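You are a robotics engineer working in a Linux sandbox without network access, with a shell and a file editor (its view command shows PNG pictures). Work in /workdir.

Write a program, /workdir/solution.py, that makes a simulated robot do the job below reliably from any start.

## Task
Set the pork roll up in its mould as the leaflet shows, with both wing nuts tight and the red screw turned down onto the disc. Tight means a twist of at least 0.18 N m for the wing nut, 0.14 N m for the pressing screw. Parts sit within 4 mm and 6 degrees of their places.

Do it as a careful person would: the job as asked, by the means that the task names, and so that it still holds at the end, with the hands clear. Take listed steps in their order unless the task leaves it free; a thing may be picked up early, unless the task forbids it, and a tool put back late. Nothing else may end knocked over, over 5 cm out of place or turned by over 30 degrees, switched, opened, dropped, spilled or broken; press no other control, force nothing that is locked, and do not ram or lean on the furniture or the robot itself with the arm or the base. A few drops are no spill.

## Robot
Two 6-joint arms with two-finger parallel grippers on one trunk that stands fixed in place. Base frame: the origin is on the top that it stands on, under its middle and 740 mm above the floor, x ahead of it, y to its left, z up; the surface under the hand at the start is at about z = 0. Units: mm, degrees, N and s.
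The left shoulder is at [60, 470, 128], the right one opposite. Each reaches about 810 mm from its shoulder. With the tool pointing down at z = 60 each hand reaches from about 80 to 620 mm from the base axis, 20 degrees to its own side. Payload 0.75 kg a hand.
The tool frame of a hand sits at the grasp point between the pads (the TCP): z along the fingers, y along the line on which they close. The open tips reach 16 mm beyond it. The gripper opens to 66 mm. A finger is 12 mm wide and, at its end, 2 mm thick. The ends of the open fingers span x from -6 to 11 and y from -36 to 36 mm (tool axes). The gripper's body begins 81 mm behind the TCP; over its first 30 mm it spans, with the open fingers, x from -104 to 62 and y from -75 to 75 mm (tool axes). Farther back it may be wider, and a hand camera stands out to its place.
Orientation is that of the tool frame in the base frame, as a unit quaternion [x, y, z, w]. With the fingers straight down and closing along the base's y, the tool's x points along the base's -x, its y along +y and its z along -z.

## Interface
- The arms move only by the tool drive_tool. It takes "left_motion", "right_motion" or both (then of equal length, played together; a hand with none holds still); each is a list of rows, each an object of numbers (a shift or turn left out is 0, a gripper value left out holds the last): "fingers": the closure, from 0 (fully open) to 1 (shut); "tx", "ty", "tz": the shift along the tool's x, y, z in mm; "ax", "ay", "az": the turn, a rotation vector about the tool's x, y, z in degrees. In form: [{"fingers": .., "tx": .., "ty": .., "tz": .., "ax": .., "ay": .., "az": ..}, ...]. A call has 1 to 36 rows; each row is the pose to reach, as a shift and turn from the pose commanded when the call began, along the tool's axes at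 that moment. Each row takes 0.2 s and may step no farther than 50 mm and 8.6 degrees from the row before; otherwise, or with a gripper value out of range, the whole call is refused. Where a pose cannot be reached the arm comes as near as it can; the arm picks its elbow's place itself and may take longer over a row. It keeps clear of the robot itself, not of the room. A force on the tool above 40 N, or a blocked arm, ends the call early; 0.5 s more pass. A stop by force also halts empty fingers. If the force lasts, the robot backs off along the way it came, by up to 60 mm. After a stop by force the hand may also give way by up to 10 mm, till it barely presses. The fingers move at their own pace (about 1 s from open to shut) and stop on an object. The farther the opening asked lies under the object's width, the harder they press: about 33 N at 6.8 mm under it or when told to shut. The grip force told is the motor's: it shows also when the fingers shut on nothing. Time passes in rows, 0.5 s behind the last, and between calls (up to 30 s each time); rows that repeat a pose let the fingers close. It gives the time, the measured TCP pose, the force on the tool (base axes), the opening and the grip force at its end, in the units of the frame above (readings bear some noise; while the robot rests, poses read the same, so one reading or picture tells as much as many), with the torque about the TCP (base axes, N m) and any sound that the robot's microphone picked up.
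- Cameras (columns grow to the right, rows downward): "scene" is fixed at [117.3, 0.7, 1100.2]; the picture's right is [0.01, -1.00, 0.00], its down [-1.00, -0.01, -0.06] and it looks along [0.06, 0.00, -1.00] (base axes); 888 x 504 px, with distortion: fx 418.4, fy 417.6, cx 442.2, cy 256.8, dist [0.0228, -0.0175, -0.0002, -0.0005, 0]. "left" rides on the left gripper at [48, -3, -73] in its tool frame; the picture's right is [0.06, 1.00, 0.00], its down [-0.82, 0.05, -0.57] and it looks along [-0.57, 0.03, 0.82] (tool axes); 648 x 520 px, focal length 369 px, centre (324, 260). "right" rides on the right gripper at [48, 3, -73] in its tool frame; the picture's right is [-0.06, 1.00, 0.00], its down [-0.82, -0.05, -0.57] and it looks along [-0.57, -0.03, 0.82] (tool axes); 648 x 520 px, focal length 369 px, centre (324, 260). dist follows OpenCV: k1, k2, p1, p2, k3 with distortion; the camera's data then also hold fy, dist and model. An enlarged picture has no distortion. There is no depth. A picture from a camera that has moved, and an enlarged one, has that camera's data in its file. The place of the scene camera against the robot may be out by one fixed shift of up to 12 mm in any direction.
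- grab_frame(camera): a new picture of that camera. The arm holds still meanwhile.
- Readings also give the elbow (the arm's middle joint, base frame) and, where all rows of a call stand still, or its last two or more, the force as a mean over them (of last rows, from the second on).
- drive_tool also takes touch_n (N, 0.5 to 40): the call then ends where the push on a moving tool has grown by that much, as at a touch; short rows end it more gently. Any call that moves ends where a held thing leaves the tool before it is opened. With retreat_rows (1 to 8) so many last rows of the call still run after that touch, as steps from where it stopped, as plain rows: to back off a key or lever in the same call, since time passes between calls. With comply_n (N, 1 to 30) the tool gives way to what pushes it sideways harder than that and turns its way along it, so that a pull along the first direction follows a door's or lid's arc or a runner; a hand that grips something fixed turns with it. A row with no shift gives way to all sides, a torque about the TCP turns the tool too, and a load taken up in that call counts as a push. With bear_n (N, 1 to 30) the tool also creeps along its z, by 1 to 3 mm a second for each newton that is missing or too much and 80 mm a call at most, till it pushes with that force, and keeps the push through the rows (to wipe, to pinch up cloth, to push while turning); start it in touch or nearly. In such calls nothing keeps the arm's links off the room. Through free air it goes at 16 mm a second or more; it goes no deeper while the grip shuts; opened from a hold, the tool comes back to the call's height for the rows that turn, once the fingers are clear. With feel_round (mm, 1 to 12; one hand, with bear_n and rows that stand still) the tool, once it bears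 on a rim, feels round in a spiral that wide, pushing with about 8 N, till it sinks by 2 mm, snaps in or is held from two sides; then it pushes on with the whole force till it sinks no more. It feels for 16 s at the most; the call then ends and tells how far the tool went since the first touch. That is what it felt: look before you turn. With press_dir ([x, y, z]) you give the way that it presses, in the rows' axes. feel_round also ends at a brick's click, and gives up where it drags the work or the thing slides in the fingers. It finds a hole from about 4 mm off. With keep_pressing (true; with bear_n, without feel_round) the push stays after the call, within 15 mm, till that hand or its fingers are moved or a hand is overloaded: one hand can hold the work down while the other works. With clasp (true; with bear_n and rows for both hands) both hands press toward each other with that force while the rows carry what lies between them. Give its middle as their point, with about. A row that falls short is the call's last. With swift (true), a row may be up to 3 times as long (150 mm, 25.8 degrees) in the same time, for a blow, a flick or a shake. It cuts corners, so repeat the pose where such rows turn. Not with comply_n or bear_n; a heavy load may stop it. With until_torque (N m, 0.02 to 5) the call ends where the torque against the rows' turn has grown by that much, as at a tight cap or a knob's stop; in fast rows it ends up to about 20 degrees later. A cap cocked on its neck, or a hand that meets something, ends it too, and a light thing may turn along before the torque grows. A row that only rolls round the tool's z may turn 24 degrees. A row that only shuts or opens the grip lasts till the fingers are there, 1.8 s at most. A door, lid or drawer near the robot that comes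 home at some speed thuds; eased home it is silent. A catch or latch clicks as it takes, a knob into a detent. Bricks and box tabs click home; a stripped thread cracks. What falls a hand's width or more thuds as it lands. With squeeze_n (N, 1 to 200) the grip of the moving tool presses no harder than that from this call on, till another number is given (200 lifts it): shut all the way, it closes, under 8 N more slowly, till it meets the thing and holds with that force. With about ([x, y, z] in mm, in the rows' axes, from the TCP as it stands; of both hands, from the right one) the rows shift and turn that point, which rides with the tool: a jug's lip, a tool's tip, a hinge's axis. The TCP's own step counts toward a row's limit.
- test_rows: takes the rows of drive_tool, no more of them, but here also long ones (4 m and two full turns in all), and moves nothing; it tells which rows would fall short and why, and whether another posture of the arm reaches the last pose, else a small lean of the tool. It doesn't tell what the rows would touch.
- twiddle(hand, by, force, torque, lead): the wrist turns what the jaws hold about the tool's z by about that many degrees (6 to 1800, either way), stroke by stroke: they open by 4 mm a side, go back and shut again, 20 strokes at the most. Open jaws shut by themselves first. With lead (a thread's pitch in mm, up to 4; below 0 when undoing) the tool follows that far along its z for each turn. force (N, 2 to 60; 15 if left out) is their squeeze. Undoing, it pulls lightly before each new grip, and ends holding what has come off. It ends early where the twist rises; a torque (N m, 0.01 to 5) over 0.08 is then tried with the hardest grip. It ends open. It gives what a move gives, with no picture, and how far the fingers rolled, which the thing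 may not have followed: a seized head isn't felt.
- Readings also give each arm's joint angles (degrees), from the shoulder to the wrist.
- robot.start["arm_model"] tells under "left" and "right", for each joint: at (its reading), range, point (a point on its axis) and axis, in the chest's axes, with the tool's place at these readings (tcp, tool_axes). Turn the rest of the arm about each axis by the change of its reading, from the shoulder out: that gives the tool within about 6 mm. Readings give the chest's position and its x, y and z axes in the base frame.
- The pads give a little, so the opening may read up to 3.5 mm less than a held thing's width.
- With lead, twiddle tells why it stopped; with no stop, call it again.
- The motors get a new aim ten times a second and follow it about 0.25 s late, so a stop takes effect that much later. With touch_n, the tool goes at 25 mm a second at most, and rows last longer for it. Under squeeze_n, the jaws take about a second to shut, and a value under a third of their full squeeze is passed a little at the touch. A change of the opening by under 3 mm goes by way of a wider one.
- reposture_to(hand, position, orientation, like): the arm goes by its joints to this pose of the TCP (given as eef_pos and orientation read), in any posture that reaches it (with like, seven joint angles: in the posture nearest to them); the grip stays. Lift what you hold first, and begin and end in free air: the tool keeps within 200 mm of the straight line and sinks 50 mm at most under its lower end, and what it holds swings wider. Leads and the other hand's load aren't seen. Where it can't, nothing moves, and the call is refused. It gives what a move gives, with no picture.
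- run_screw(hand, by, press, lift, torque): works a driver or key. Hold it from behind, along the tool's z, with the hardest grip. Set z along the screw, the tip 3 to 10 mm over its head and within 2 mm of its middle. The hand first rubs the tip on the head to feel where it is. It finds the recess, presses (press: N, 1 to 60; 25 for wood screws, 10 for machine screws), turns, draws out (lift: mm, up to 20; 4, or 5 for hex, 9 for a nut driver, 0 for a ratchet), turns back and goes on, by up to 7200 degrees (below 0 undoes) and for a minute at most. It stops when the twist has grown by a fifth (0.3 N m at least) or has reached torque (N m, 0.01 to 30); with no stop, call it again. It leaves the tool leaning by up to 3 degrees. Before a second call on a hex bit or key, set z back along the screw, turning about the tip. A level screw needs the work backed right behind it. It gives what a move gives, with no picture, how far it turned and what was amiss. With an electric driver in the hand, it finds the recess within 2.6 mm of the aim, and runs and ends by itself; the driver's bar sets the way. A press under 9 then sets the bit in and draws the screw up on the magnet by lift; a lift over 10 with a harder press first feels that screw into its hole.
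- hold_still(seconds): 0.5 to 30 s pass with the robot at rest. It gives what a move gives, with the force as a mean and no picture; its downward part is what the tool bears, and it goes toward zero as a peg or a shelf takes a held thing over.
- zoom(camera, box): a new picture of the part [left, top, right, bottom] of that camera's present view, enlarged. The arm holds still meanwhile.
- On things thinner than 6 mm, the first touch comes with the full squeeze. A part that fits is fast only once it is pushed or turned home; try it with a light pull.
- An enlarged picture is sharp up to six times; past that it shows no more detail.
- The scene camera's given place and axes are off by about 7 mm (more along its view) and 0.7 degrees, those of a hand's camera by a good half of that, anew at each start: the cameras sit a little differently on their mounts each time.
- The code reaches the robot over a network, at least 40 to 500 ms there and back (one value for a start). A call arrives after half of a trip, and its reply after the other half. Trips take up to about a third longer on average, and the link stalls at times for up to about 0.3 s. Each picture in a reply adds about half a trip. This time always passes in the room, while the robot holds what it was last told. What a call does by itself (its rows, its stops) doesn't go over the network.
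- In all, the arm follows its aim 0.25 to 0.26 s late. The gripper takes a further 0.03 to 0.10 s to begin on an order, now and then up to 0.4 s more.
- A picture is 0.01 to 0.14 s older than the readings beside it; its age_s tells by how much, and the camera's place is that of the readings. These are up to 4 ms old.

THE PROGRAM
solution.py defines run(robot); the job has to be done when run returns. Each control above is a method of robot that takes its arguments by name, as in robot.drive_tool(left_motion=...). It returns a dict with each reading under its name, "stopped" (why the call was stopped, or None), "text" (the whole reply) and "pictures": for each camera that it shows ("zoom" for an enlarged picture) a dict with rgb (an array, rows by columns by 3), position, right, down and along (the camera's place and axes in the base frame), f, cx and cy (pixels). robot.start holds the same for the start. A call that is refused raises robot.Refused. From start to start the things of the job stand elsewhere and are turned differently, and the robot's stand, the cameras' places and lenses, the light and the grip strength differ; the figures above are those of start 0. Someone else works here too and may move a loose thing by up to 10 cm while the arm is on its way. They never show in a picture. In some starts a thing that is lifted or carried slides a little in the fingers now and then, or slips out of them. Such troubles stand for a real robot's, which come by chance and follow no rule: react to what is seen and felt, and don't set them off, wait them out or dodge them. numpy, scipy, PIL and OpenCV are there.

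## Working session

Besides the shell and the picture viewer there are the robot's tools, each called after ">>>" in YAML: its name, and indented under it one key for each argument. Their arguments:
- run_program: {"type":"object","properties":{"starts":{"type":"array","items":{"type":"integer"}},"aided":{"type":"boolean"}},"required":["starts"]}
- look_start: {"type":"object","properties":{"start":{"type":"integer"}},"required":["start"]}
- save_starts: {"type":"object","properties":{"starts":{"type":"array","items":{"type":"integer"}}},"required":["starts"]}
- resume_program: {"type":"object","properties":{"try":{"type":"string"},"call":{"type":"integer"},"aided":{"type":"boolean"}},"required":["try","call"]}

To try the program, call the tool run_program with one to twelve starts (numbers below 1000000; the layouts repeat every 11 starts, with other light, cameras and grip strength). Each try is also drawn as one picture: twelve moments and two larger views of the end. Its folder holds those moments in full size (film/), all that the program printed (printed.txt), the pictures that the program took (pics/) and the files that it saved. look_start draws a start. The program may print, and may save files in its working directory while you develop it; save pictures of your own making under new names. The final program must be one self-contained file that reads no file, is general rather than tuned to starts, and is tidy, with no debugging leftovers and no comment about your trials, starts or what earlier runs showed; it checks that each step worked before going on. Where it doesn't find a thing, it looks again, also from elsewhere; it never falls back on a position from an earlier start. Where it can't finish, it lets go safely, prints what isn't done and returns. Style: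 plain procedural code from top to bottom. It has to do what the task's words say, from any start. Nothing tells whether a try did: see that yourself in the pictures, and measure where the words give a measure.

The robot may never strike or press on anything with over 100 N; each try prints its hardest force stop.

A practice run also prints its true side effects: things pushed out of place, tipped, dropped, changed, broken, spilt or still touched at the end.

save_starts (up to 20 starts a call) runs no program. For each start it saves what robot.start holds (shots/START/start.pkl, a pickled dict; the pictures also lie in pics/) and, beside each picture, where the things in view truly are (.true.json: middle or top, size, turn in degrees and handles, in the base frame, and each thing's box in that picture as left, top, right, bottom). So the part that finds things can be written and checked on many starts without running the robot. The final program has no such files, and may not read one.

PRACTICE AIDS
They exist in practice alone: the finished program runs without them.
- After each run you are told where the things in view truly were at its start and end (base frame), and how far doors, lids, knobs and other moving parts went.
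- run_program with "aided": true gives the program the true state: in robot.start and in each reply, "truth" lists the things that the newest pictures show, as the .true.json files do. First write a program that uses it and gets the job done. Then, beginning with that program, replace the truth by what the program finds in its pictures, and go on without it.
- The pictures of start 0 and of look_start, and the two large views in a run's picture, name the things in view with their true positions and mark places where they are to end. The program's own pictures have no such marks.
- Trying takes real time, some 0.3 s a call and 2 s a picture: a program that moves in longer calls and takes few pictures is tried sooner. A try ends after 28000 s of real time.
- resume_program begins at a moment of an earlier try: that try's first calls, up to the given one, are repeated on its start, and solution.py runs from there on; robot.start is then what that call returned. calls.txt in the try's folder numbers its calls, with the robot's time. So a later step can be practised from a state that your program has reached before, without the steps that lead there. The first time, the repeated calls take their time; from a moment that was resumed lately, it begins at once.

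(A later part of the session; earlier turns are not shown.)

```bash
cd /workdir; cat dev/sheet.py; cat dev/whole.py; ls runs/046_start10179/pics | wc -l; ls runs/046_start10179/pics | grep png | tr '\n' ' '; grep -n "grab_frame\|zoom" runs/046_start10179/calls.txt | wc -l
```

```text
import sys,numpy as np,cv2
def sheet(l,n,out,scale=1.0):
    l=[cv2.resize(a,None,fx=scale,fy=scale,interpolation=cv2.INTER_AREA) if scale!=1 else a for a in l]
    H=max(a.shape[0] for a in l); W=max(a.shape[1] for a in l)
    l=[np.pad(a,((0,H-a.shape[0]),(0,W-a.shape[1]),(0,0))) for a in l]
    while len(l)%n: l.append(np.zeros_like(l[0]))
    cv2.imwrite(out,np.vstack([np.hstack(l[i:i+n]) for i in range(0,len(l),n)])[:,:,::-1])
if __name__=='__main__':
    ims=[]
    for f in sys.argv[4:]:
        a=cv2.imread(f)[:,:,::-1].copy(); cv2.putText(a,f.split('/')[-1],(4,18),0,.6,(255,255,0),2); ims.append(a)
    sheet(ims,int(sys.argv[2]),sys.argv[1],float(sys.argv[3]))
import sys; sys.path.insert(0,'/workdir/dev')
from dv import *
422
000_left.png 000_right.png 000_scene.png 004_zoom.png 005_zoom.png 006_zoom.png 009_right.png 011_right.png 014_zoom.png 016_zoom.png 019_zoom.png 021_zoom.png 024_zoom.png 027_zoom.png 030_zoom.png 032_zoom.png 036_left.png 039_left.png 041_zoom.png 044_zoom.png 046_zoom.png 049_zoom.png 052_zoom.png 053_zoom.png 054_zoom.png 055_zoom.png 056_zoom.png 057_zoom.png 058_zoom.png 060_zoom.png 061_zoom.png 062_zoom.png 063_zoom.png 064_zoom.png 065_zoom.png 067_zoom.png 068_zoom.png 070_left.png 073_left.png 075_left.png 078_left.png 083_right.png 088_left.png 094_left.png 099_left.png 101_left.png 111_right.png 113_zoom.png 114_zoom.png 115_zoom.png 116_zoom.png 118_zoom.png 119_zoom.png 120_zoom.png 121_zoom.png 122_zoom.png 123_zoom.png 124_zoom.png 125_zoom.png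 128_left.png 130_left.png 132_left.png 135_left.png 140_right.png 142_zoom.png 143_zoom.png 144_zoom.png 148_left.png 151_left.png 155_left.png 162_left.png 164_left.png 166_left.png 182_left.png 185_left.png 194_left.png 196_left.png 198_left.png 210_left.png 223_left.png 237_left.png 240_left.png 243_left.png 249_left.png 251_left.png 253_left.png 271_left.png 273_left.png 275_left.png 277_left.png 285_right.png 287_zoom.png 288_zoom.png 289_zoom.png 290_zoom.png 291_zoom.png 292_zoom.png 293_zoom.png 294_zoom.png 295_zoom.png 297_zoom.png 298_zoom.png 299_zoom.png 301_left.png 303_left.png 305_left.png 307_left.png 312_right.png 314_zoom.png 315_zoom.png 316_zoom.png 319_right.png 321_right.png 324_right.png 326_right.png 334_right.png 336_zoom.png 337_zoom.png 338_zoom.png 339_zoom.png 341_zoom.png 342_zoom.png 343_zoom.png 344_zoom.png 345_zoom.png 346_zoom.png 347_zoom.png 348_zoom.png 350_left.png 352_left.png 354_left.png 356_left.png 361_right.png 363_zoom.png 364_zoom.png 365_zoom.png 368_right.png 370_right.png 372_right.png 375_right.png 383_right.png 385_zoom.png 386_zoom.png 387_zoom.png 388_zoom.png 389_zoom.png 391_zoom.png 392_zoom.png 393_zoom.png 394_zoom.png 395_zoom.png 396_zoom.png 397_zoom.png 399_left.png 401_left.png 403_left.png 405_left.png 410_right.png 412_zoom.png 413_zoom.png 414_zoom.png 417_right.png 419_right.png 421_right.png 423_right.png 432_right.png 434_zoom.png 435_zoom.png 436_zoom.png 437_zoom.png 438_zoom.png 439_zoom.png 440_zoom.png 441_zoom.png 442_zoom.png 443_zoom.png 444_zoom.png 445_zoom.png 447_left.png 450_left.png 452_left.png 454_left.png 458_right.png 460_zoom.png 461_zoom.png 462_zoom.png 465_right.png 467_right.png 470_right.png 472_right.png 480_right.png 482_zoom.png 483_zoom.png 484_zoom.png 485_zoom.png 486_zoom.png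 487_zoom.png 488_zoom.png 490_zoom.png 491_zoom.png 492_zoom.png 493_zoom.png 494_zoom.png 496_left.png 498_left.png 500_left.png 502_left.png 506_right.png 508_zoom.png 509_zoom.png 510_zoom.png 208
```

View /workdir/runs/046_start10179/film.png

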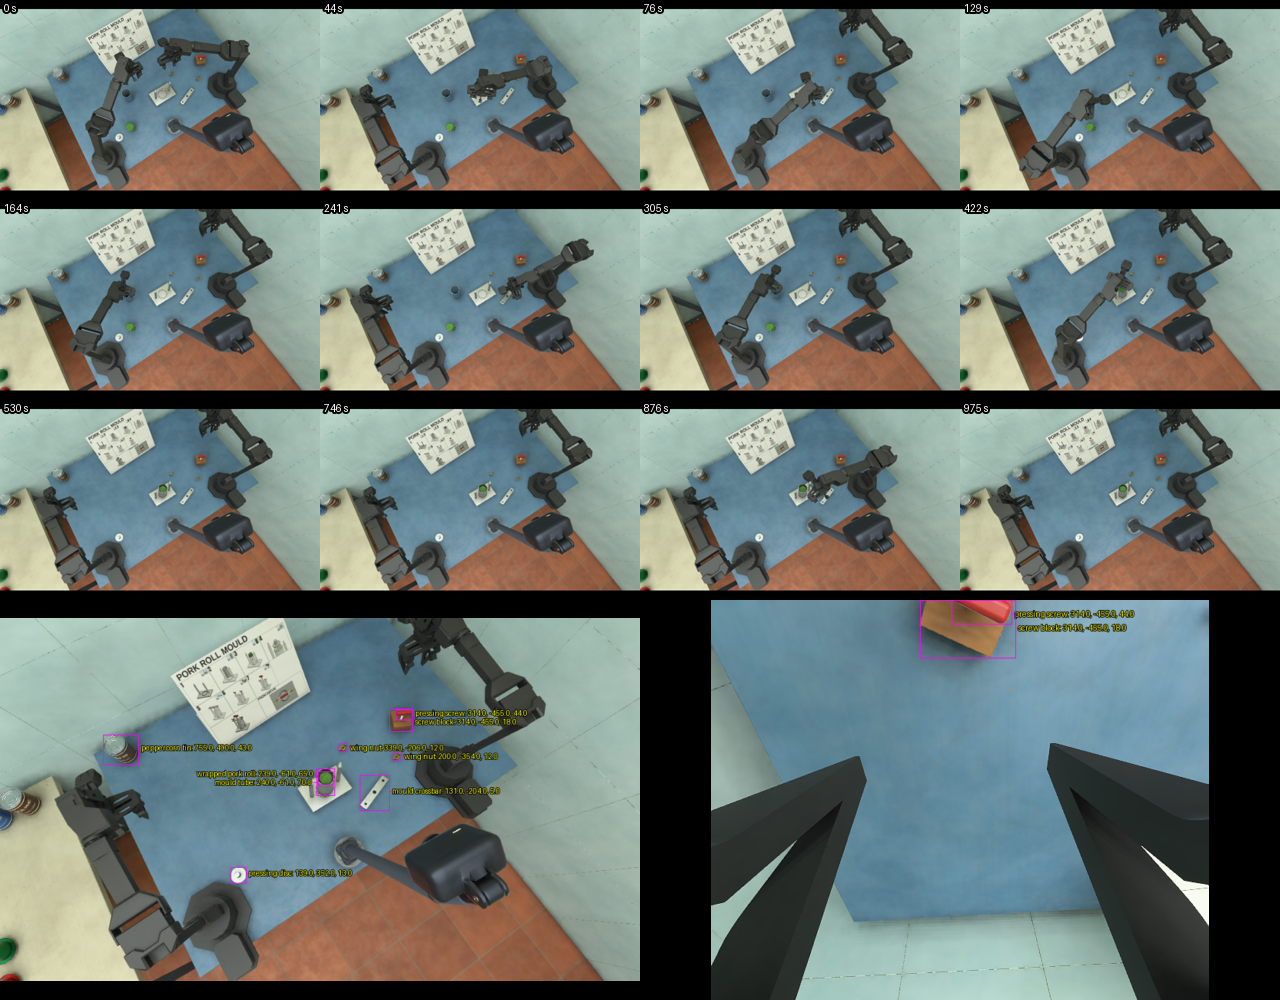

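```bash
cd /workdir; d=runs/046_start10179/pics; python3 dev/sheet.py v/a.png 4 0.6 $d/253_left.png $d/271_left.png $d/273_left.png $d/275_left.png $d/277_left.png $d/319_right.png $d/321_right.png $d/324_right.png; cat dev/dv.py; grep -n "note(\|state(\|log(\|save(" src/f_mould.py src/i_run.py src/e_look.py
```

```text
import glob,pickle,time,os,sys
FILES=sorted(glob.glob('/workdir/src/*.py'))
FILES=[f for f in FILES if not f.endswith('b2_parts.py')]; FILES.insert(2,'/workdir/src/b2_parts.py')
def source(): return ''.join(open(f).read() for f in FILES)
for f in FILES: exec(compile(open(f).read(),f,'exec'))
np.set_printoptions(precision=2, suppress=True, linewidth=200)
NAMES={'mould base':'base','mould tube':'tube','wrapped pork roll':'roll','pressing disc':'disc','mould crossbar':'crossbar','wing nut':'nut','pressing screw':'screw','screw block':'block'}
DV=SimpleNamespace(n=0,f=None,views=[],t0=time.time())
def log(*a):
    if DV.f is None: DV.f=open('log.txt','w')
    print(f'[{DV.n}]',*a,file=DV.f,flush=True)
def draw(view,form,pose,screens=(),k=1.0,crop=None,img=None):
    if img is None: img=cv2.resize(np.clip(view.image,0,255).astype(np.uint8),None,fx=k,fy=k,interpolation=cv2.INTER_CUBIC)
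    rows=visible_edges(view,form,pose,screens)
    if len(rows):
        u,n=edge_pixels(view,pose,rows); d,f=nearest_edges(view,u,n,rows[:,6:],2)
        for p,ok in zip(u,f&(abs(d)<1.2)): cv2.circle(img,tuple(int(v) for v in np.round((p*k-.5)*4)),5,(255,0,255) if ok else (0,255,255),-1,cv2.LINE_AA,2)
        if crop:
            c=(u.min(0)+u.max(0))/2*k; x,y=int(max(0,min(img.shape[1]-crop,c[0]-crop/2))),int(max(0,min(img.shape[0]-crop,c[1]-crop/2))); img=img[y:y+crop,x:x+crop]
    return img
_call=call
def call(job,control,**a):
    r=_call(job,control,**a); DV.n+=1
    if r.get('stopped'): log('STOP',control,r['stopped'])
    for k in r:
        if 'sound' in k or 'heard' in k: log('SOUND',k,r[k])
    if r.get('pictures'): DV.truth=r.get('truth'); DV.pic=list(r['pictures'].values())[0]
    return r
_look=look
def look(job,*a,**k):
    v=_look(job,*a,**k); v.n=DV.n; v.truth=getattr(DV,'truth',None)
    os.makedirs('views',exist_ok=True); pickle.dump({**vars(v),'image':DV.pic['rgb'],'things':[(t.kind,t.pose) for t in job.things],'job':{k:x for k,x in vars(job).items() if k not in ('robot','reading','sightings')},'reading':{k:x for k,x in job.reading.items() if k not in ('pictures','text')}},open(f'views/{DV.n:04d}.pkl','wb'))
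    return v
def load_view(f):
    v=SimpleNamespace(**pickle.load(open(f,'rb'))); v.image=cv2.GaussianBlur(v.image.astype(np.float32),(0,0),.8); return v
def true_things(job):
    for t in job.robot.start['truth']:
        if t['name'] in NAMES:
            th=new_thing(job,NAMES[t['name']],shift(*t['centre'][:2],t['foot_top_z'][0])@spin('z',t['yaw']))
    job.base=get(job,'base')
def get(job,kind,i=0): return [t for t in job.things if t.kind==kind][i]
def save(job,name):
    log('DONE',name,'clock',job.reading['clock'],'real %.0f'%(time.time()-DV.t0))
def load(robot,path):
    d=pickle.load(open(path,'rb')); robot.start['pictures']=d.pop('start_pictures'); job=SimpleNamespace(robot=robot,**d); job.sag=getattr(job,'sag',{h:np.zeros(6) for h in HANDS}); return job
from PIL import Image
def note(job,what,thing,view,result,screens,ref=None,pivot=np.eye(4),form=None):
    ref=thing.pose if ref is None else ref
    log(what,thing.kind,'view',view.n,'share %.2f'%result.share,result.count,'moved',to_six(inv(ref)@result.pose@pivot),'at',result.pose[:3,3],'tilt %.2f'%tilt(result.pose))
    os.makedirs('fits',exist_ok=True); Image.fromarray(draw(view,form or SHAPES[thing.kind],result.pose,screens)).save(f'fits/{view.n:04d}_{what.split()[0]}_{thing.kind}.jpg',quality=90)
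def state(job,h,goal=None,tag=''):
    r=job.reading; T=tool_pose(job,h)
    log(tag,h,'pos',T[:3,3],'' if goal is None else f'off {T[:3,3]-goal[:3,3]} {to_six(inv(goal)@T)[3:]}','F',np.array(r[h+'_wrist_force']),'T',np.array(r[h+'_ft_torque']),'open',r[h+'_opening'],r[h+'_grasp_force'],'q6',read_joints(job,h)[5])
def snap(job,cam,name,points=None,most=3):
    v=look(job,cam,points,most=most); os.makedirs('fits',exist_ok=True); Image.fromarray(DV.pic['rgb']).save(f'fits/{v.n:04d}_{name}.png'); 
    if DV.truth: log('truth',[(NAMES[t['name']],t['centre'],t['yaw'],t['tilt']) for t in DV.truth if t['name'] in NAMES and abs(t['centre'][0]-240)<10 and abs(t['centre'][1])<100 and 'base' not in t['name']])
    return v
def tr(job,h,names=('wing nut',),near=(240,40),rad=90):
    call(job,'grab_frame',camera='scene' if h is None else h)
    return [(t['name'][-5:],t['centre'],t['yaw'],t['tilt']) for t in DV.truth or [] if t['name'] in names and norm(np.subtract(t['centre'][:2],near))<rad]
def drop(job,thing,height,dice,to=None):
    """dev only: takes a part, carries it and lets it go on the way"""
    opts=[(best_pick(job,h,thing,thing.pose,grip_pose(GRIPS[thing.kind],l)),h,l) for h in HANDS for l in (0,-15,15)]
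    (c,pose),h,l=min(opts,key=lambda o:o[0][0]+abs(o[2])/4)
    thing.pose=pose
    if not take(job,h,thing,grip_pose(GRIPS[thing.kind],l)): return False
    T=tool_pose(job,h); to=np.array([dice.uniform(300,380),SIDE[h]*dice.uniform(200,300)]) if to is None else np.array(to)
    a=dice.uniform(0,6.28); d=np.array([np.cos(a),np.sin(a),dice.uniform(0,1)]); d/=norm(d)
    goal=shift(*(np.r_[to,height]-held_pose(job,h)[:3,3]-d*75))@T; goal=shift(z=max(0,20-(goal@thing.in_hand)[2,3]))@goal
    travel(job,h,goal)
    w=GRIPS[thing.kind].width
    drive(job,h,[shift(*(d*25*k))@job.aim[h] for k in range(1,6)],[0]+[min(66,w+25)]*4)
    job.held[h]=None; thing.pose=None; withdraw(job)
    return True
def truth_of(job,kind):
    call(job,'grab_frame',camera='scene'); return [(t['centre'],t['yaw'],t['tilt']) for t in DV.truth if NAMES.get(t['name'])==kind]
def topple(job,thing,dice,height,leans):
    """dev only: takes a part, leans it and lets it go"""
    for _ in range(4):
        opts=[(best_pick(job,h,thing,thing.pose,grip_pose(GRIPS[thing.kind],l)),h,l) for h in HANDS for l in (0,-15,15)]
        (c,pose),h,l=min(opts,key=lambda o:o[0][0]+abs(o[2])/4)
        thing.pose=pose
        if take(job,h,thing,grip_pose(GRIPS[thing.kind],l)): break
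    P=free_places(job,thing)
    room=lambda p: min((carried(inv(pl),[(*p,5)])@b.planes[:,:3].T+b.planes[:,3]).max() for b,pl in FIXTURES+bodies(job,[thing]))
    P=sorted([p for p in P if 150<p[0]<400 and p[1]*SIDE[h]>-50],key=room)[-8:]
    for _ in range(500):
        p=P[dice.integers(len(P))]; goal=downward((*p,200),dice.uniform(0,360),dice.uniform(*leans)*dice.choice([-1,1]))
        pose=shift(z=height)@rested(thing.kind,goal@thing.in_hand); goal=pose@inv(thing.in_hand)
        if strain(job,h,thing,[goal,shift(z=40)@goal])<20: break
    travel(job,h,goal); set_fingers(job,h,66); job.held[h]=None; thing.pose=None; withdraw(job)
def show_truth(job,thing):
    t=truth_of(job,thing.kind)
    if thing.pose is not None and t: t=[min(t,key=lambda t:norm(np.subtract(t[0][:2],thing.pose[:2,3])))]
    log('TRUTH',thing.kind,t); return t
def lie_pose(kind,p,yaw,tip,roll): return rested(kind,shift(*p)@spin('z',yaw)@spin('y',tip)@spin('z',90+roll)@shift(*-LYING[kind].middle))
def lay_held(job,h,dice,tip,roll,rise=8):
    th=job.held[h]; P=[p for p in free_places(job,th) if 220<p[0]<400 and 100<p[1]*SIDE[h]<330]; best=[]
    for _ in range(300):
        pose=lie_pose(th.kind,P[dice.integers(len(P))],dice.uniform(0,360),tip,roll+180*dice.integers(2)); g=pose@inv(th.in_hand)
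        if tilt(g)>110: best.append((strain(job,h,th,[g,shift(z=30)@g]),pose))
    c,pose=min(best,key=cost); log("lay",c)
    if c==np.inf: pose=shift(z=12)@min(((strain(job,h,th,[shift(z=15)@p@inv(th.in_hand)]),p) for _,p in best),key=cost)[1]
    set_down(job,h,shift(z=rise)@pose)
def make_lie(job,th,dice,tip,roll):
    """standing nut -> lying"""
    for _ in range(4):
        grip=spin('z',90)@downward((0,0,15),0,42)@shift(-3,0,7-TIP)
        (c,pose),h=min([(best_pick(job,h,th,th.pose,grip),h) for h in HANDS],key=lambda o:o[0][0]); th.pose=pose
        w,g=GRIPS['nut'].width,GRIPS['nut'].gap; GRIPS['nut'].width,GRIPS['nut'].gap=38,54
        try: ok=take(job,h,th,grip)
        finally: GRIPS['nut'].width,GRIPS['nut'].gap=w,g
        if ok: break
    th.fallen=True; lay_held(job,h,dice,tip,roll)
def roll_of(p): return np.degrees(np.arcsin(p[2,0]))
src/f_mould.py:21:    log("mould moved", carried(move @ job.base.pose, point) - carried(job.base.pose, point), "%.2f" % heading(move[:, 0]))
src/f_mould.py:33:    note(job, "mould", job.base, view, rough, [], form=form)
src/f_mould.py:38:    note(job, "fine", job.base, view, fine, bodies(job, [job.base]))
src/f_mould.py:48:    note(job, "hover", job.base, view, result, screens, job.base.pose @ shift(*point), shift(*point), mould_shape(job))
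src/f_mould.py:59:    note(job, "sits", thing, view, result, screens, upright(seat.pose, seat.rest))
src/i_run.py:35:        log(hand, len(job.sightings[hand]), job.error[hand], job.base.pose[:3, 3])
src/i_run.py:39:    log("base stood", to_six(inv(before) @ after))
src/i_run.py:104:        log("TROUBLE", trouble)
src/i_run.py:116:            save(job, f"done{8 - len(left)}")
src/e_look.py:91:    note(job, "sight", job.base, view, result, [])
src/e_look.py:103:    log("fingers %.2f" % result.share)
```

View /workdir/v/a.png

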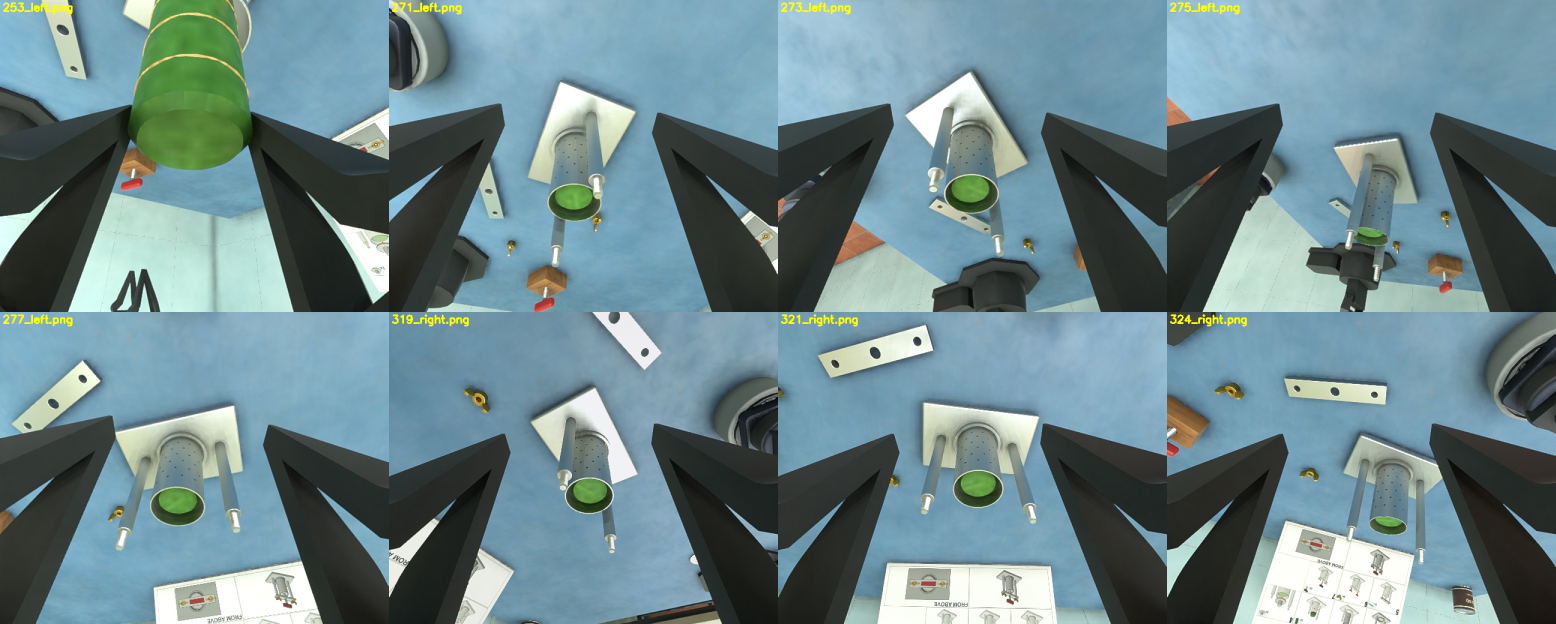

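```bash
cd /workdir; cp solution.py old/solution_046.py; cp dev/whole.py solution.py; cat dev/sumlog.py; df -h /workdir | tail -1; du -sh runs
```

```text
import sys,re,glob
for d in sys.argv[1:]:
    L=open(d+'/log.txt').read().split('\n'); print('==',d)
    tw=[]
    for i,l in enumerate(L):
        w=l.split(' ',1)[-1]; show=False
        m=re.search(r'share ([\d.]+) (\d+) moved \[([^\]]*)\]',l)
        if m: sh=float(m[1]); mv=[float(x) for x in m[3].split()]
        if w.startswith(('TROUBLE','SOUND')) or w.startswith('STOP') and 'torque grew' not in w: show=True
        if w.startswith('in hand'):
            first=any(' shut ' in x for x in L[i-2:i]); show=sh<.6 or not first and (max(map(abs,mv[:3]))>4 or max(map(abs,mv[3:]))>8)
        if w.startswith('measure'): show=sh<.7 or max(map(abs,mv[:2]))>8
        if w.startswith(('hover','mould base','fine','sits','thread')): show=sh<.58 or w.startswith('hover') and max(map(abs,mv[:2]))>2
        if w.startswith('lowered'): show=float(re.search(r'off \[([^\]]*)\]',l)[1].split()[2])>3.5
        if w.startswith('shut'): show=max(abs(float(x)) for x in re.search(r'off \[([^\]]*)\]',l)[1].split())>2.5
        if w.startswith('pulled'): show=float(re.search(r'off \[([^\]]*)\]',l)[1].split()[2])>1.5
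        if w.startswith('twist') and not L[i+1].split(' ',1)[-1].startswith('twist'): tw.append(w.split()[1])
        if w.startswith('DONE done7'): print('twists',*tw)
        if w.startswith(('SHORT','stand up')) or w.startswith('plan') and not w.endswith('None'): show=True
        if show: print(re.sub(r' +',' ',l)[:170])
/dev/vda        252G   12G   70G  15% /
9.8G	runs
```

>>> run_program:
  starts: [10179,6846,3513,4624,7957,11290,12401]
  aided: true

```text
start 10179: the program ran to its end; ended at 1281 s after 663 calls; force stops 0; side effects: none; picture: runs/047_start10179/film.png
truly, at the start (base frame, mm): mould tube middle [348.0, 158.0, 55.0], turned -122.0 degrees; wrapped pork roll middle [145.0, 249.0, 50.0], turned -92.0 degrees; pressing disc middle [139.0, 352.0, 13.0], turned -75.0 degrees; mould crossbar middle [131.0, -204.0, 5.0], turned -70.0 degrees; wing nut middle [339.0, -206.0, 12.0], turned -81.0 degrees; wing nut middle [200.0, -354.0, 12.0], turned -83.0 degrees; pressing screw middle [314.0, -455.0, 44.0], turned -117.0 degrees; mould base middle [240.0, -60.0, 83.0], turned -90.0 degrees; screw block middle [314.0, -455.0, 18.0], turned -117.0 degrees; leaflet middle [698.0, -21.0, 133.0], turned -85.0 degrees
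truly, at the end (base frame, mm): mould tube middle [243.0, -64.0, 70.0], turned -142.0 degrees; pressing disc middle [243.0, -65.0, 128.0], turned 72.0 degrees; mould crossbar middle [243.0, -62.0, 152.0], turned -94.0 degrees; wing nut middle [247.0, -7.0, 169.0], turned 37.0 degrees; wing nut middle [238.0, -119.0, 169.0], turned 13.0 degrees; pressing screw middle [243.0, -62.0, 178.0], turned 31.0 degrees; screw block middle [312.0, -455.0, 18.0], turned -117.0 degrees; peppercorn tin middle [755.0, 490.0, 43.0], turned -112.0 degrees
Trouble: the left hand was stopped: the arm fell short.
The pork roll is set up in its mould; both wing nuts and the pressing screw are tight.

start 6846: the program ran to its end; ended at 332 s after 170 calls; force stops 0; side effects: none; picture: runs/047_start6846/film.png
truly, at the start (base frame, mm): mould tube middle [348.0, 158.0, 55.0], turned -122.0 degrees; wrapped pork roll middle [145.0, 249.0, 50.0], turned -92.0 degrees; pressing disc middle [139.0, 352.0, 13.0], turned -75.0 degrees; mould crossbar middle [131.0, -204.0, 5.0], turned -70.0 degrees; wing nut middle [339.0, -206.0, 12.0], turned -81.0 degrees; wing nut middle [200.0, -354.0, 12.0], turned -83.0 degrees; pressing screw middle [314.0, -455.0, 44.0], turned -117.0 degrees; mould base middle [240.0, -60.0, 83.0], turned -90.0 degrees; screw block middle [314.0, -455.0, 18.0], turned -117.0 degrees; leaflet middle [698.0, -21.0, 133.0], turned -85.0 degrees
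truly, at the end (base frame, mm): mould tube middle [348.0, 158.0, 55.0], turned -122.0 degrees; wrapped pork roll middle [145.0, 249.0, 50.0], turned -92.0 degrees; pressing disc middle [139.0, 352.0, 13.0], turned -75.0 degrees; mould crossbar middle [131.0, -204.0, 5.0], turned -70.0 degrees; wing nut middle [339.0, -206.0, 12.0], turned -81.0 degrees; wing nut middle [200.0, -354.0, 12.0], turned -83.0 degrees; pressing screw middle [314.0, -455.0, 44.0], turned -117.0 degrees; screw block middle [314.0, -455.0, 18.0], turned -117.0 degrees
Trouble: the base was moved while the arms took their bearings.
Trouble: the base was moved while the arms took their bearings.
Trouble: the base was moved while the arms took their bearings.
Not done: the tube is not in its place, the roll is not in its place, the disc is not in its place, the crossbar is not in its place, the nut is not tight in its place, the nut is not tight in its place, the screw is not tight in its place.

start 3513: the program ran to its end; ended at 1198 s after 672 calls; force stops 0; side effects: none; picture: runs/047_start3513/film.png
truly, at the start (base frame, mm): mould tube middle [348.0, 158.0, 55.0], turned -122.0 degrees; wrapped pork roll middle [145.0, 249.0, 50.0], turned -92.0 degrees; pressing disc middle [139.0, 352.0, 13.0], turned -75.0 degrees; mould crossbar middle [131.0, -204.0, 5.0], turned -70.0 degrees; wing nut middle [339.0, -206.0, 12.0], turned -81.0 degrees; wing nut middle [200.0, -354.0, 12.0], turned -83.0 degrees; pressing screw middle [314.0, -455.0, 44.0], turned -117.0 degrees; mould base middle [240.0, -60.0, 83.0], turned -90.0 degrees; screw block middle [314.0, -455.0, 18.0], turned -117.0 degrees; leaflet middle [698.0, -21.0, 133.0], turned -85.0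 degrees
truly, at the end (base frame, mm): mould tube middle [240.0, -63.0, 70.0], turned -141.0 degrees; wrapped pork roll middle [240.0, -63.0, 65.0], turned 87.0 degrees; pressing disc middle [240.0, -62.0, 128.0], turned 66.0 degrees; mould crossbar middle [239.0, -64.0, 152.0], turned -94.0 degrees; wing nut middle [243.0, -7.0, 169.0], turned 18.0 degrees; wing nut middle [236.0, -119.0, 169.0], turned 15.0 degrees; pressing screw middle [239.0, -64.0, 178.0], turned -131.0 degrees; screw block middle [310.0, -455.0, 18.0], turned -116.0 degrees; peppercorn tin middle [755.0, 490.0, 43.0], turned -112.0 degrees
Trouble: the left hand was stopped: the arm fell short.
Trouble: the right hand was stopped on its way: stopped in row 8 (right hand): the held thing left the tool; the commanded pose is now the measured one.
Trouble: the right hand was stopped: stopped in row 10 (right hand): the held thing left the tool; the commanded pose is now the measured one.
The pork roll is set up in its mould; both wing nuts and the pressing screw are tight.

start 4624: the program ran to its end; ended at 1474 s after 685 calls; force stops 0; side effects: none; picture: runs/047_start4624/film.png
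truly, at the start (base frame, mm): mould tube middle [348.0, 158.0, 55.0], turned -122.0 degrees; wrapped pork roll middle [145.0, 249.0, 50.0], turned -92.0 degrees; pressing disc middle [139.0, 352.0, 13.0], turned -75.0 degrees; mould crossbar middle [131.0, -204.0, 5.0], turned -70.0 degrees; wing nut middle [339.0, -206.0, 12.0], turned -81.0 degrees; wing nut middle [200.0, -354.0, 12.0], turned -83.0 degrees; pressing screw middle [314.0, -455.0, 44.0], turned -117.0 degrees; mould base middle [240.0, -60.0, 83.0], turned -90.0 degrees; screw block middle [314.0, -455.0, 18.0], turned -117.0 degrees; leaflet middle [698.0, -21.0, 133.0], turned -85.0 degrees
truly, at the end (base frame, mm): mould tube middle [243.0, -62.0, 70.0], turned -141.0 degrees; wrapped pork roll middle [245.0, -63.0, 65.0], turned 89.0 degrees; pressing disc middle [244.0, -63.0, 128.0], turned 102.0 degrees; mould crossbar middle [242.0, -61.0, 152.0], turned -92.0 degrees; wing nut middle [245.0, -6.0, 169.0], turned 15.0 degrees; wing nut middle [240.0, -118.0, 169.0], turned 36.0 degrees; pressing screw middle [242.0, -61.0, 178.0], turned -21.0 degrees; screw block middle [313.0, -455.0, 18.0], turned -117.0 degrees; peppercorn tin middle [755.0, 490.0, 43.0], turned -112.0 degrees
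The pork roll is set up in its mould; both wing nuts and the pressing screw are tight.

start 7957: the program ran to its end; ended at 1187 s after 694 calls; force stops 0; side effects: none; picture: runs/047_start7957/film.png
truly, at the start (base frame, mm): mould tube middle [348.0, 158.0, 55.0], turned -122.0 degrees; wrapped pork roll middle [145.0, 249.0, 50.0], turned -92.0 degrees; pressing disc middle [139.0, 352.0, 13.0], turned -75.0 degrees; mould crossbar middle [131.0, -204.0, 5.0], turned -70.0 degrees; wing nut middle [339.0, -206.0, 12.0], turned -81.0 degrees; wing nut middle [200.0, -354.0, 12.0], turned -83.0 degrees; pressing screw middle [314.0, -455.0, 44.0], turned -117.0 degrees; mould base middle [240.0, -60.0, 83.0], turned -90.0 degrees; screw block middle [314.0, -455.0, 18.0], turned -117.0 degrees; leaflet middle [698.0, -21.0, 133.0], turned -85.0 degrees
truly, at the end (base frame, mm): mould tube middle [242.0, -64.0, 70.0], turned -136.0 degrees; wrapped pork roll middle [242.0, -66.0, 65.0], turned -61.0 degrees; pressing disc middle [243.0, -64.0, 128.0], turned 103.0 degrees; mould crossbar middle [241.0, -64.0, 152.0], turned -91.0 degrees; wing nut middle [243.0, -7.0, 169.0], turned 13.0 degrees; wing nut middle [241.0, -119.0, 169.0], turned 18.0 degrees; pressing screw middle [241.0, -64.0, 178.0], turned 53.0 degrees; screw block middle [313.0, -455.0, 18.0], turned -117.0 degrees
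The pork roll is set up in its mould; both wing nuts and the pressing screw are tight.

start 11290: the program ran to its end; ended at 1142 s after 622 calls; force stops 0; side effects: none; picture: runs/047_start11290/film.png
truly, at the start (base frame, mm): mould tube middle [348.0, 158.0, 55.0], turned -122.0 degrees; wrapped pork roll middle [145.0, 249.0, 50.0], turned -92.0 degrees; pressing disc middle [139.0, 352.0, 13.0], turned -75.0 degrees; mould crossbar middle [131.0, -204.0, 5.0], turned -70.0 degrees; wing nut middle [339.0, -206.0, 12.0], turned -81.0 degrees; wing nut middle [200.0, -354.0, 12.0], turned -83.0 degrees; pressing screw middle [314.0, -455.0, 44.0], turned -117.0 degrees; mould base middle [240.0, -60.0, 83.0], turned -90.0 degrees; screw block middle [314.0, -455.0, 18.0], turned -117.0 degrees; leaflet middle [698.0, -21.0, 133.0], turned -85.0 degrees
truly, at the end (base frame, mm): mould tube middle [240.0, -60.0, 70.0], turned -140.0 degrees; wrapped pork roll middle [241.0, -59.0, 65.0], turned 88.0 degrees; pressing disc middle [241.0, -61.0, 128.0], turned 75.0 degrees; mould crossbar middle [239.0, -61.0, 152.0], turned -90.0 degrees; wing nut middle [240.0, -5.0, 169.0], turned 20.0 degrees; wing nut middle [240.0, -117.0, 169.0], turned 20.0 degrees; pressing screw middle [239.0, -61.0, 178.0], turned 56.0 degrees; screw block middle [313.0, -455.0, 18.0], turned -117.0 degrees
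Trouble: the left hand was stopped: the arm fell short.
The pork roll is set up in its mould; both wing nuts and the pressing screw are tight.

start 12401: the program ran to its end; ended at 1300 s after 708 calls; force stops 0; side effects: none; picture: runs/047_start12401/film.png
truly, at the start (base frame, mm): mould tube middle [347.0, 158.0, 55.0], turned -122.0 degrees; wrapped pork roll middle [145.0, 249.0, 50.0], turned -92.0 degrees; pressing disc middle [139.0, 352.0, 13.0], turned -75.0 degrees; mould crossbar middle [131.0, -204.0, 5.0], turned -70.0 degrees; wing nut middle [340.0, -206.0, 12.0], turned -81.0 degrees; wing nut middle [200.0, -354.0, 12.0], turned -83.0 degrees; pressing screw middle [314.0, -455.0, 44.0], turned -117.0 degrees; mould base middle [240.0, -60.0, 83.0], turned -90.0 degrees; screw block middle [314.0, -455.0, 18.0], turned -117.0 degrees; leaflet middle [698.0, -20.0, 133.0], turned -85.0 degrees
truly, at the end (base frame, mm): mould tube middle [242.0, -62.0, 70.0], turned -139.0 degrees; wrapped pork roll middle [242.0, -62.0, 65.0], turned -67.0 degrees; pressing disc middle [243.0, -62.0, 128.0], turned 70.0 degrees; mould crossbar middle [242.0, -62.0, 152.0], turned -95.0 degrees; wing nut middle [247.0, -7.0, 169.0], turned -173.0 degrees; wing nut middle [237.0, -119.0, 169.0], turned 39.0 degrees; pressing screw middle [242.0, -62.0, 178.0], turned 112.0 degrees; screw block middle [314.0, -455.0, 18.0], turned -117.0 degrees; peppercorn tin middle [755.0, 490.0, 43.0], turned -112.0 degrees
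Trouble: the left hand was stopped: the arm fell short.
The pork roll is set up in its mould; both wing nuts and the pressing screw are tight.
```

```bash
cd /workdir; python3 dev/sumlog.py runs/047_start{10179,3513,11290,12401}; cut -c1-230 runs/047_start6846/log.txt | grep -v "^\[.*\] sight base.*share 0\.[89]" | head -60
```

```text
== runs/047_start10179
[83] in hand (kept 0.15) tube view 83 share 0.92 261 moved [ 0.96 -0.01 6.38 0.11 1.5 -0. ] at [238.27 -54.67 21.35] tilt 2.57
[127] SHORT left [ 44.7 -17.6 149.1 7.5 61.9 23.8] [ 44.66 -14.85 150.65 7.88 58.37 23.36] , approached as far as the arm can: row 4 (row 4: the arm would meet the robot'
[127] TROUBLE the left hand was stopped: the arm fell short
[231] in hand (kept 0.17) nut view 231 share 0.86 72 moved [ -0.65 -1.14 2.21 -0.05 1.18 -22.54] at [239.05 -5.56 179.36] tilt 1.29
twists 0.258 0.254 0.212
== runs/047_start3513
[104] SHORT left [ 44.2 -17.1 149.1 8.1 61.7 23.7] [ 44.72 -14.9 150.44 8.01 58.71 24.13] , approached as far as the arm can: row 5 (row 5: the arm would meet the robot's
[104] TROUBLE the left hand was stopped: the arm fell short
[129] in hand (kept 0.26) disc view 129 share 0.94 135 moved [-0.94 0.04 6.45 -0.36 -2.71 -0. ] at [244.13 -59.25 123.55] tilt 4.05
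[155] STOP drive_tool stopped in row 8 (right hand): the held thing left the tool; the commanded pose is now the measured one
[155] TROUBLE the right hand was stopped on its way: stopped in row 8 (right hand): the held thing left the tool; the commanded pose is now the measured one
[194] lowered right pos [243.72 -60.6 185.2 ] off [ 0.76 -1.81 7.94] [ 0.49 -1.26 -0.01] F [ 1.8 1.7 13.9] T [-0.36 0.05 0.03] open 27.5 33.4 q6 -27.3
[518] measure screw view 518 share 0.63 79 moved [ 0.99 -0.11 -0.03 0. -0. 0.3 ] at [ 316.53 -454.84 7.87] tilt 0.00
[524] STOP drive_tool stopped in row 10 (right hand): the held thing left the tool; the commanded pose is now the measured one
[524] TROUBLE the right hand was stopped: stopped in row 10 (right hand): the held thing left the tool; the commanded pose is now the measured one
[546] measure screw view 546 share 0.62 80 moved [ 0.02 0.42 -0.02 -0. -0. -0.09] at [ 312.98 -457.9 7.92] tilt 0.00
twists 0.276 0.264 0.234
== runs/047_start11290
[69] lowered left pos [244.38 -60.07 127.19] off [0.07 0.6 5.66] [ 0.21 -0.63 0.01] F [ 3.3 -11.5 5.9] T [0.38 0.07 0.09] open 57.6 23.7 q6 11.7
[72] in hand (kept 0.19) tube view 72 share 0.94 260 moved [ 1.15 -0.02 5.69 0.24 0.53 -0. ] at [242.18 -56.41 29.28] tilt 0.61
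[77] lowered left pos [243.56 -60.32 133.07] off [-0.78 -0.11 5.74] [ 0.34 -0.97 -0.04] F [ 4.2 -10.3 5. ] T [0.37 0.09 0. ] open 57.6 23.4 q6 12.0
[123] SHORT left [ 44.5 -17.4 149.1 7.7 61.9 23.7] [ 44.05 -14.63 150.6 7.88 58.47 22.54] , approached as far as the arm can: row 4 (row 4: the arm would meet the robot's
[123] TROUBLE the left hand was stopped: the arm fell short
twists 0.250 0.260 0.220
== runs/047_start12401
[52] measure tube view 52 share 0.90 172 moved [ 0.44 61.31 -0.32 -0.01 0.07 45. ] at [391.46 202.33 0.14] tilt 0.06
[121] SHORT left [ 45.1 -17.3 149.4 7.6 61. 24.4] [ 44.86 -14.7 150.34 7.98 58.77 23.47] , approached as far as the arm can: row 4 (row 4: the arm would meet the robot's 
[121] TROUBLE the left hand was stopped: the arm fell short
[567] measure screw view 567 share 0.69 74 moved [-1.49 -0.3 0.05 0. 0. 0.49] at [ 316.4 -453.41 7.96] tilt 0.00
twists 0.252 0.260 0.212
[0] way left 18 60 2 1
[1] way right 18 60 2 1
[11] way left 18 60 2 1
[13] way left 18 60 2 1
[15] spot base 1.17 0.74 n101 244,-56 t0 | 0.59 0.22 n339 313,-53 t0
[15] way right 18 60 2 1
[17] fingers 1.00
[17] way right 18 60 2 1
[19] fingers 1.00
[19] way right 18 60 3 32
[21] way right 18 60 2 1
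[23] way right 18 60 2 1
[25] way right 18 60 2 1
[27] way right 18 60 2 1
[29] way right 18 60 2 1
[31] way right 18 60 2 1
[33] right 9 [-0.77 -0.12 -0.45  0.03 -0.34  3.31  0.    0.   -2.47 -0.22  0.15 -0.22 -1.52 -0.5  -0.14 -0.02 -0.19  0.11] [247.89 -62.82   0.  ]
[33] way right 18 60 2 1
[34] way left 18 60 2 1
[36] fingers 0.97
[36] way left 18 60 2 1
[38] fingers 0.99
[38] way left 18 60 2 1
[40] way left 18 60 2 1
[42] way left 18 60 2 1
[44] way left 18 60 2 1
[46] left 6 [ 0.36  0.42 -0.23  0.96 -0.06  0.29 13.97  2.13 -0.14  0.18 -0.25 -0.31 -0.48 -3.36 -3.29  0.04  0.1  -0.48] [247.89 -62.82   0.  ]
[46] way left 18 60 2 1
[56] way left 18 60 2 1
[58] way left 18 60 2 1
[60] spot base 1.26 0.82 n97 248,-59 t0 | 0.45 0.12 n292 311,-60 t0
[60] base stood [-3.64  0.17  0.    0.    0.   -0.18]
[60] TROUBLE the base was moved while the arms took their bearings
[60] way left 18 60 2 1
[70] way left 18 60 2 1
[72] way left 18 60 2 1
[74] spot base 1.16 0.71 n98 248,-59 t0 | 0.45 0.12 n303 312,-57 t0
[74] way right 18 60 2 1
[76] fingers 0.99
[76] way right 18 60 2 1
[78] fingers 0.98
[78] way right 18 60 3 27
[80] way right 18 60 2 1
[82] way right 18 60 2 1
[84] way right 18 60 2 1
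[86] way right 18 60 2 1
[88] way right 18 60 2 1
[90] way right 18 60 2 1
[92] right 9 [-0.9  -0.08 -0.28 -0.06 -0.5   3.32  0.    0.   -0.61 -0.12  0.27 -0.2  -1.54 -0.54 -0.16 -0.06 -0.24  0.07] [249.77 -63.54   0.  ]
[92] way right 18 60 2 1
[93] way left 18 60 2 1
[95] fingers 0.99
[95] way left 18 60 2 1
[97] fingers 1.00
[97] way left 18 60 2 1
[99] way left 18 60 2 1
[101] way left 18 60 2 1
[103] way left 18 60 2 1
[105] left 6 [ 0.48  0.34  0.1   1.02 -0.24  0.37 18.03  1.67  0.56  0.12 -0.4  -0.39 -0.5  -3.31 -3.18  0.1   0.02 -0.51] [249.77 -63.54   0.  ]
[105] way left 18 60 2 1
```

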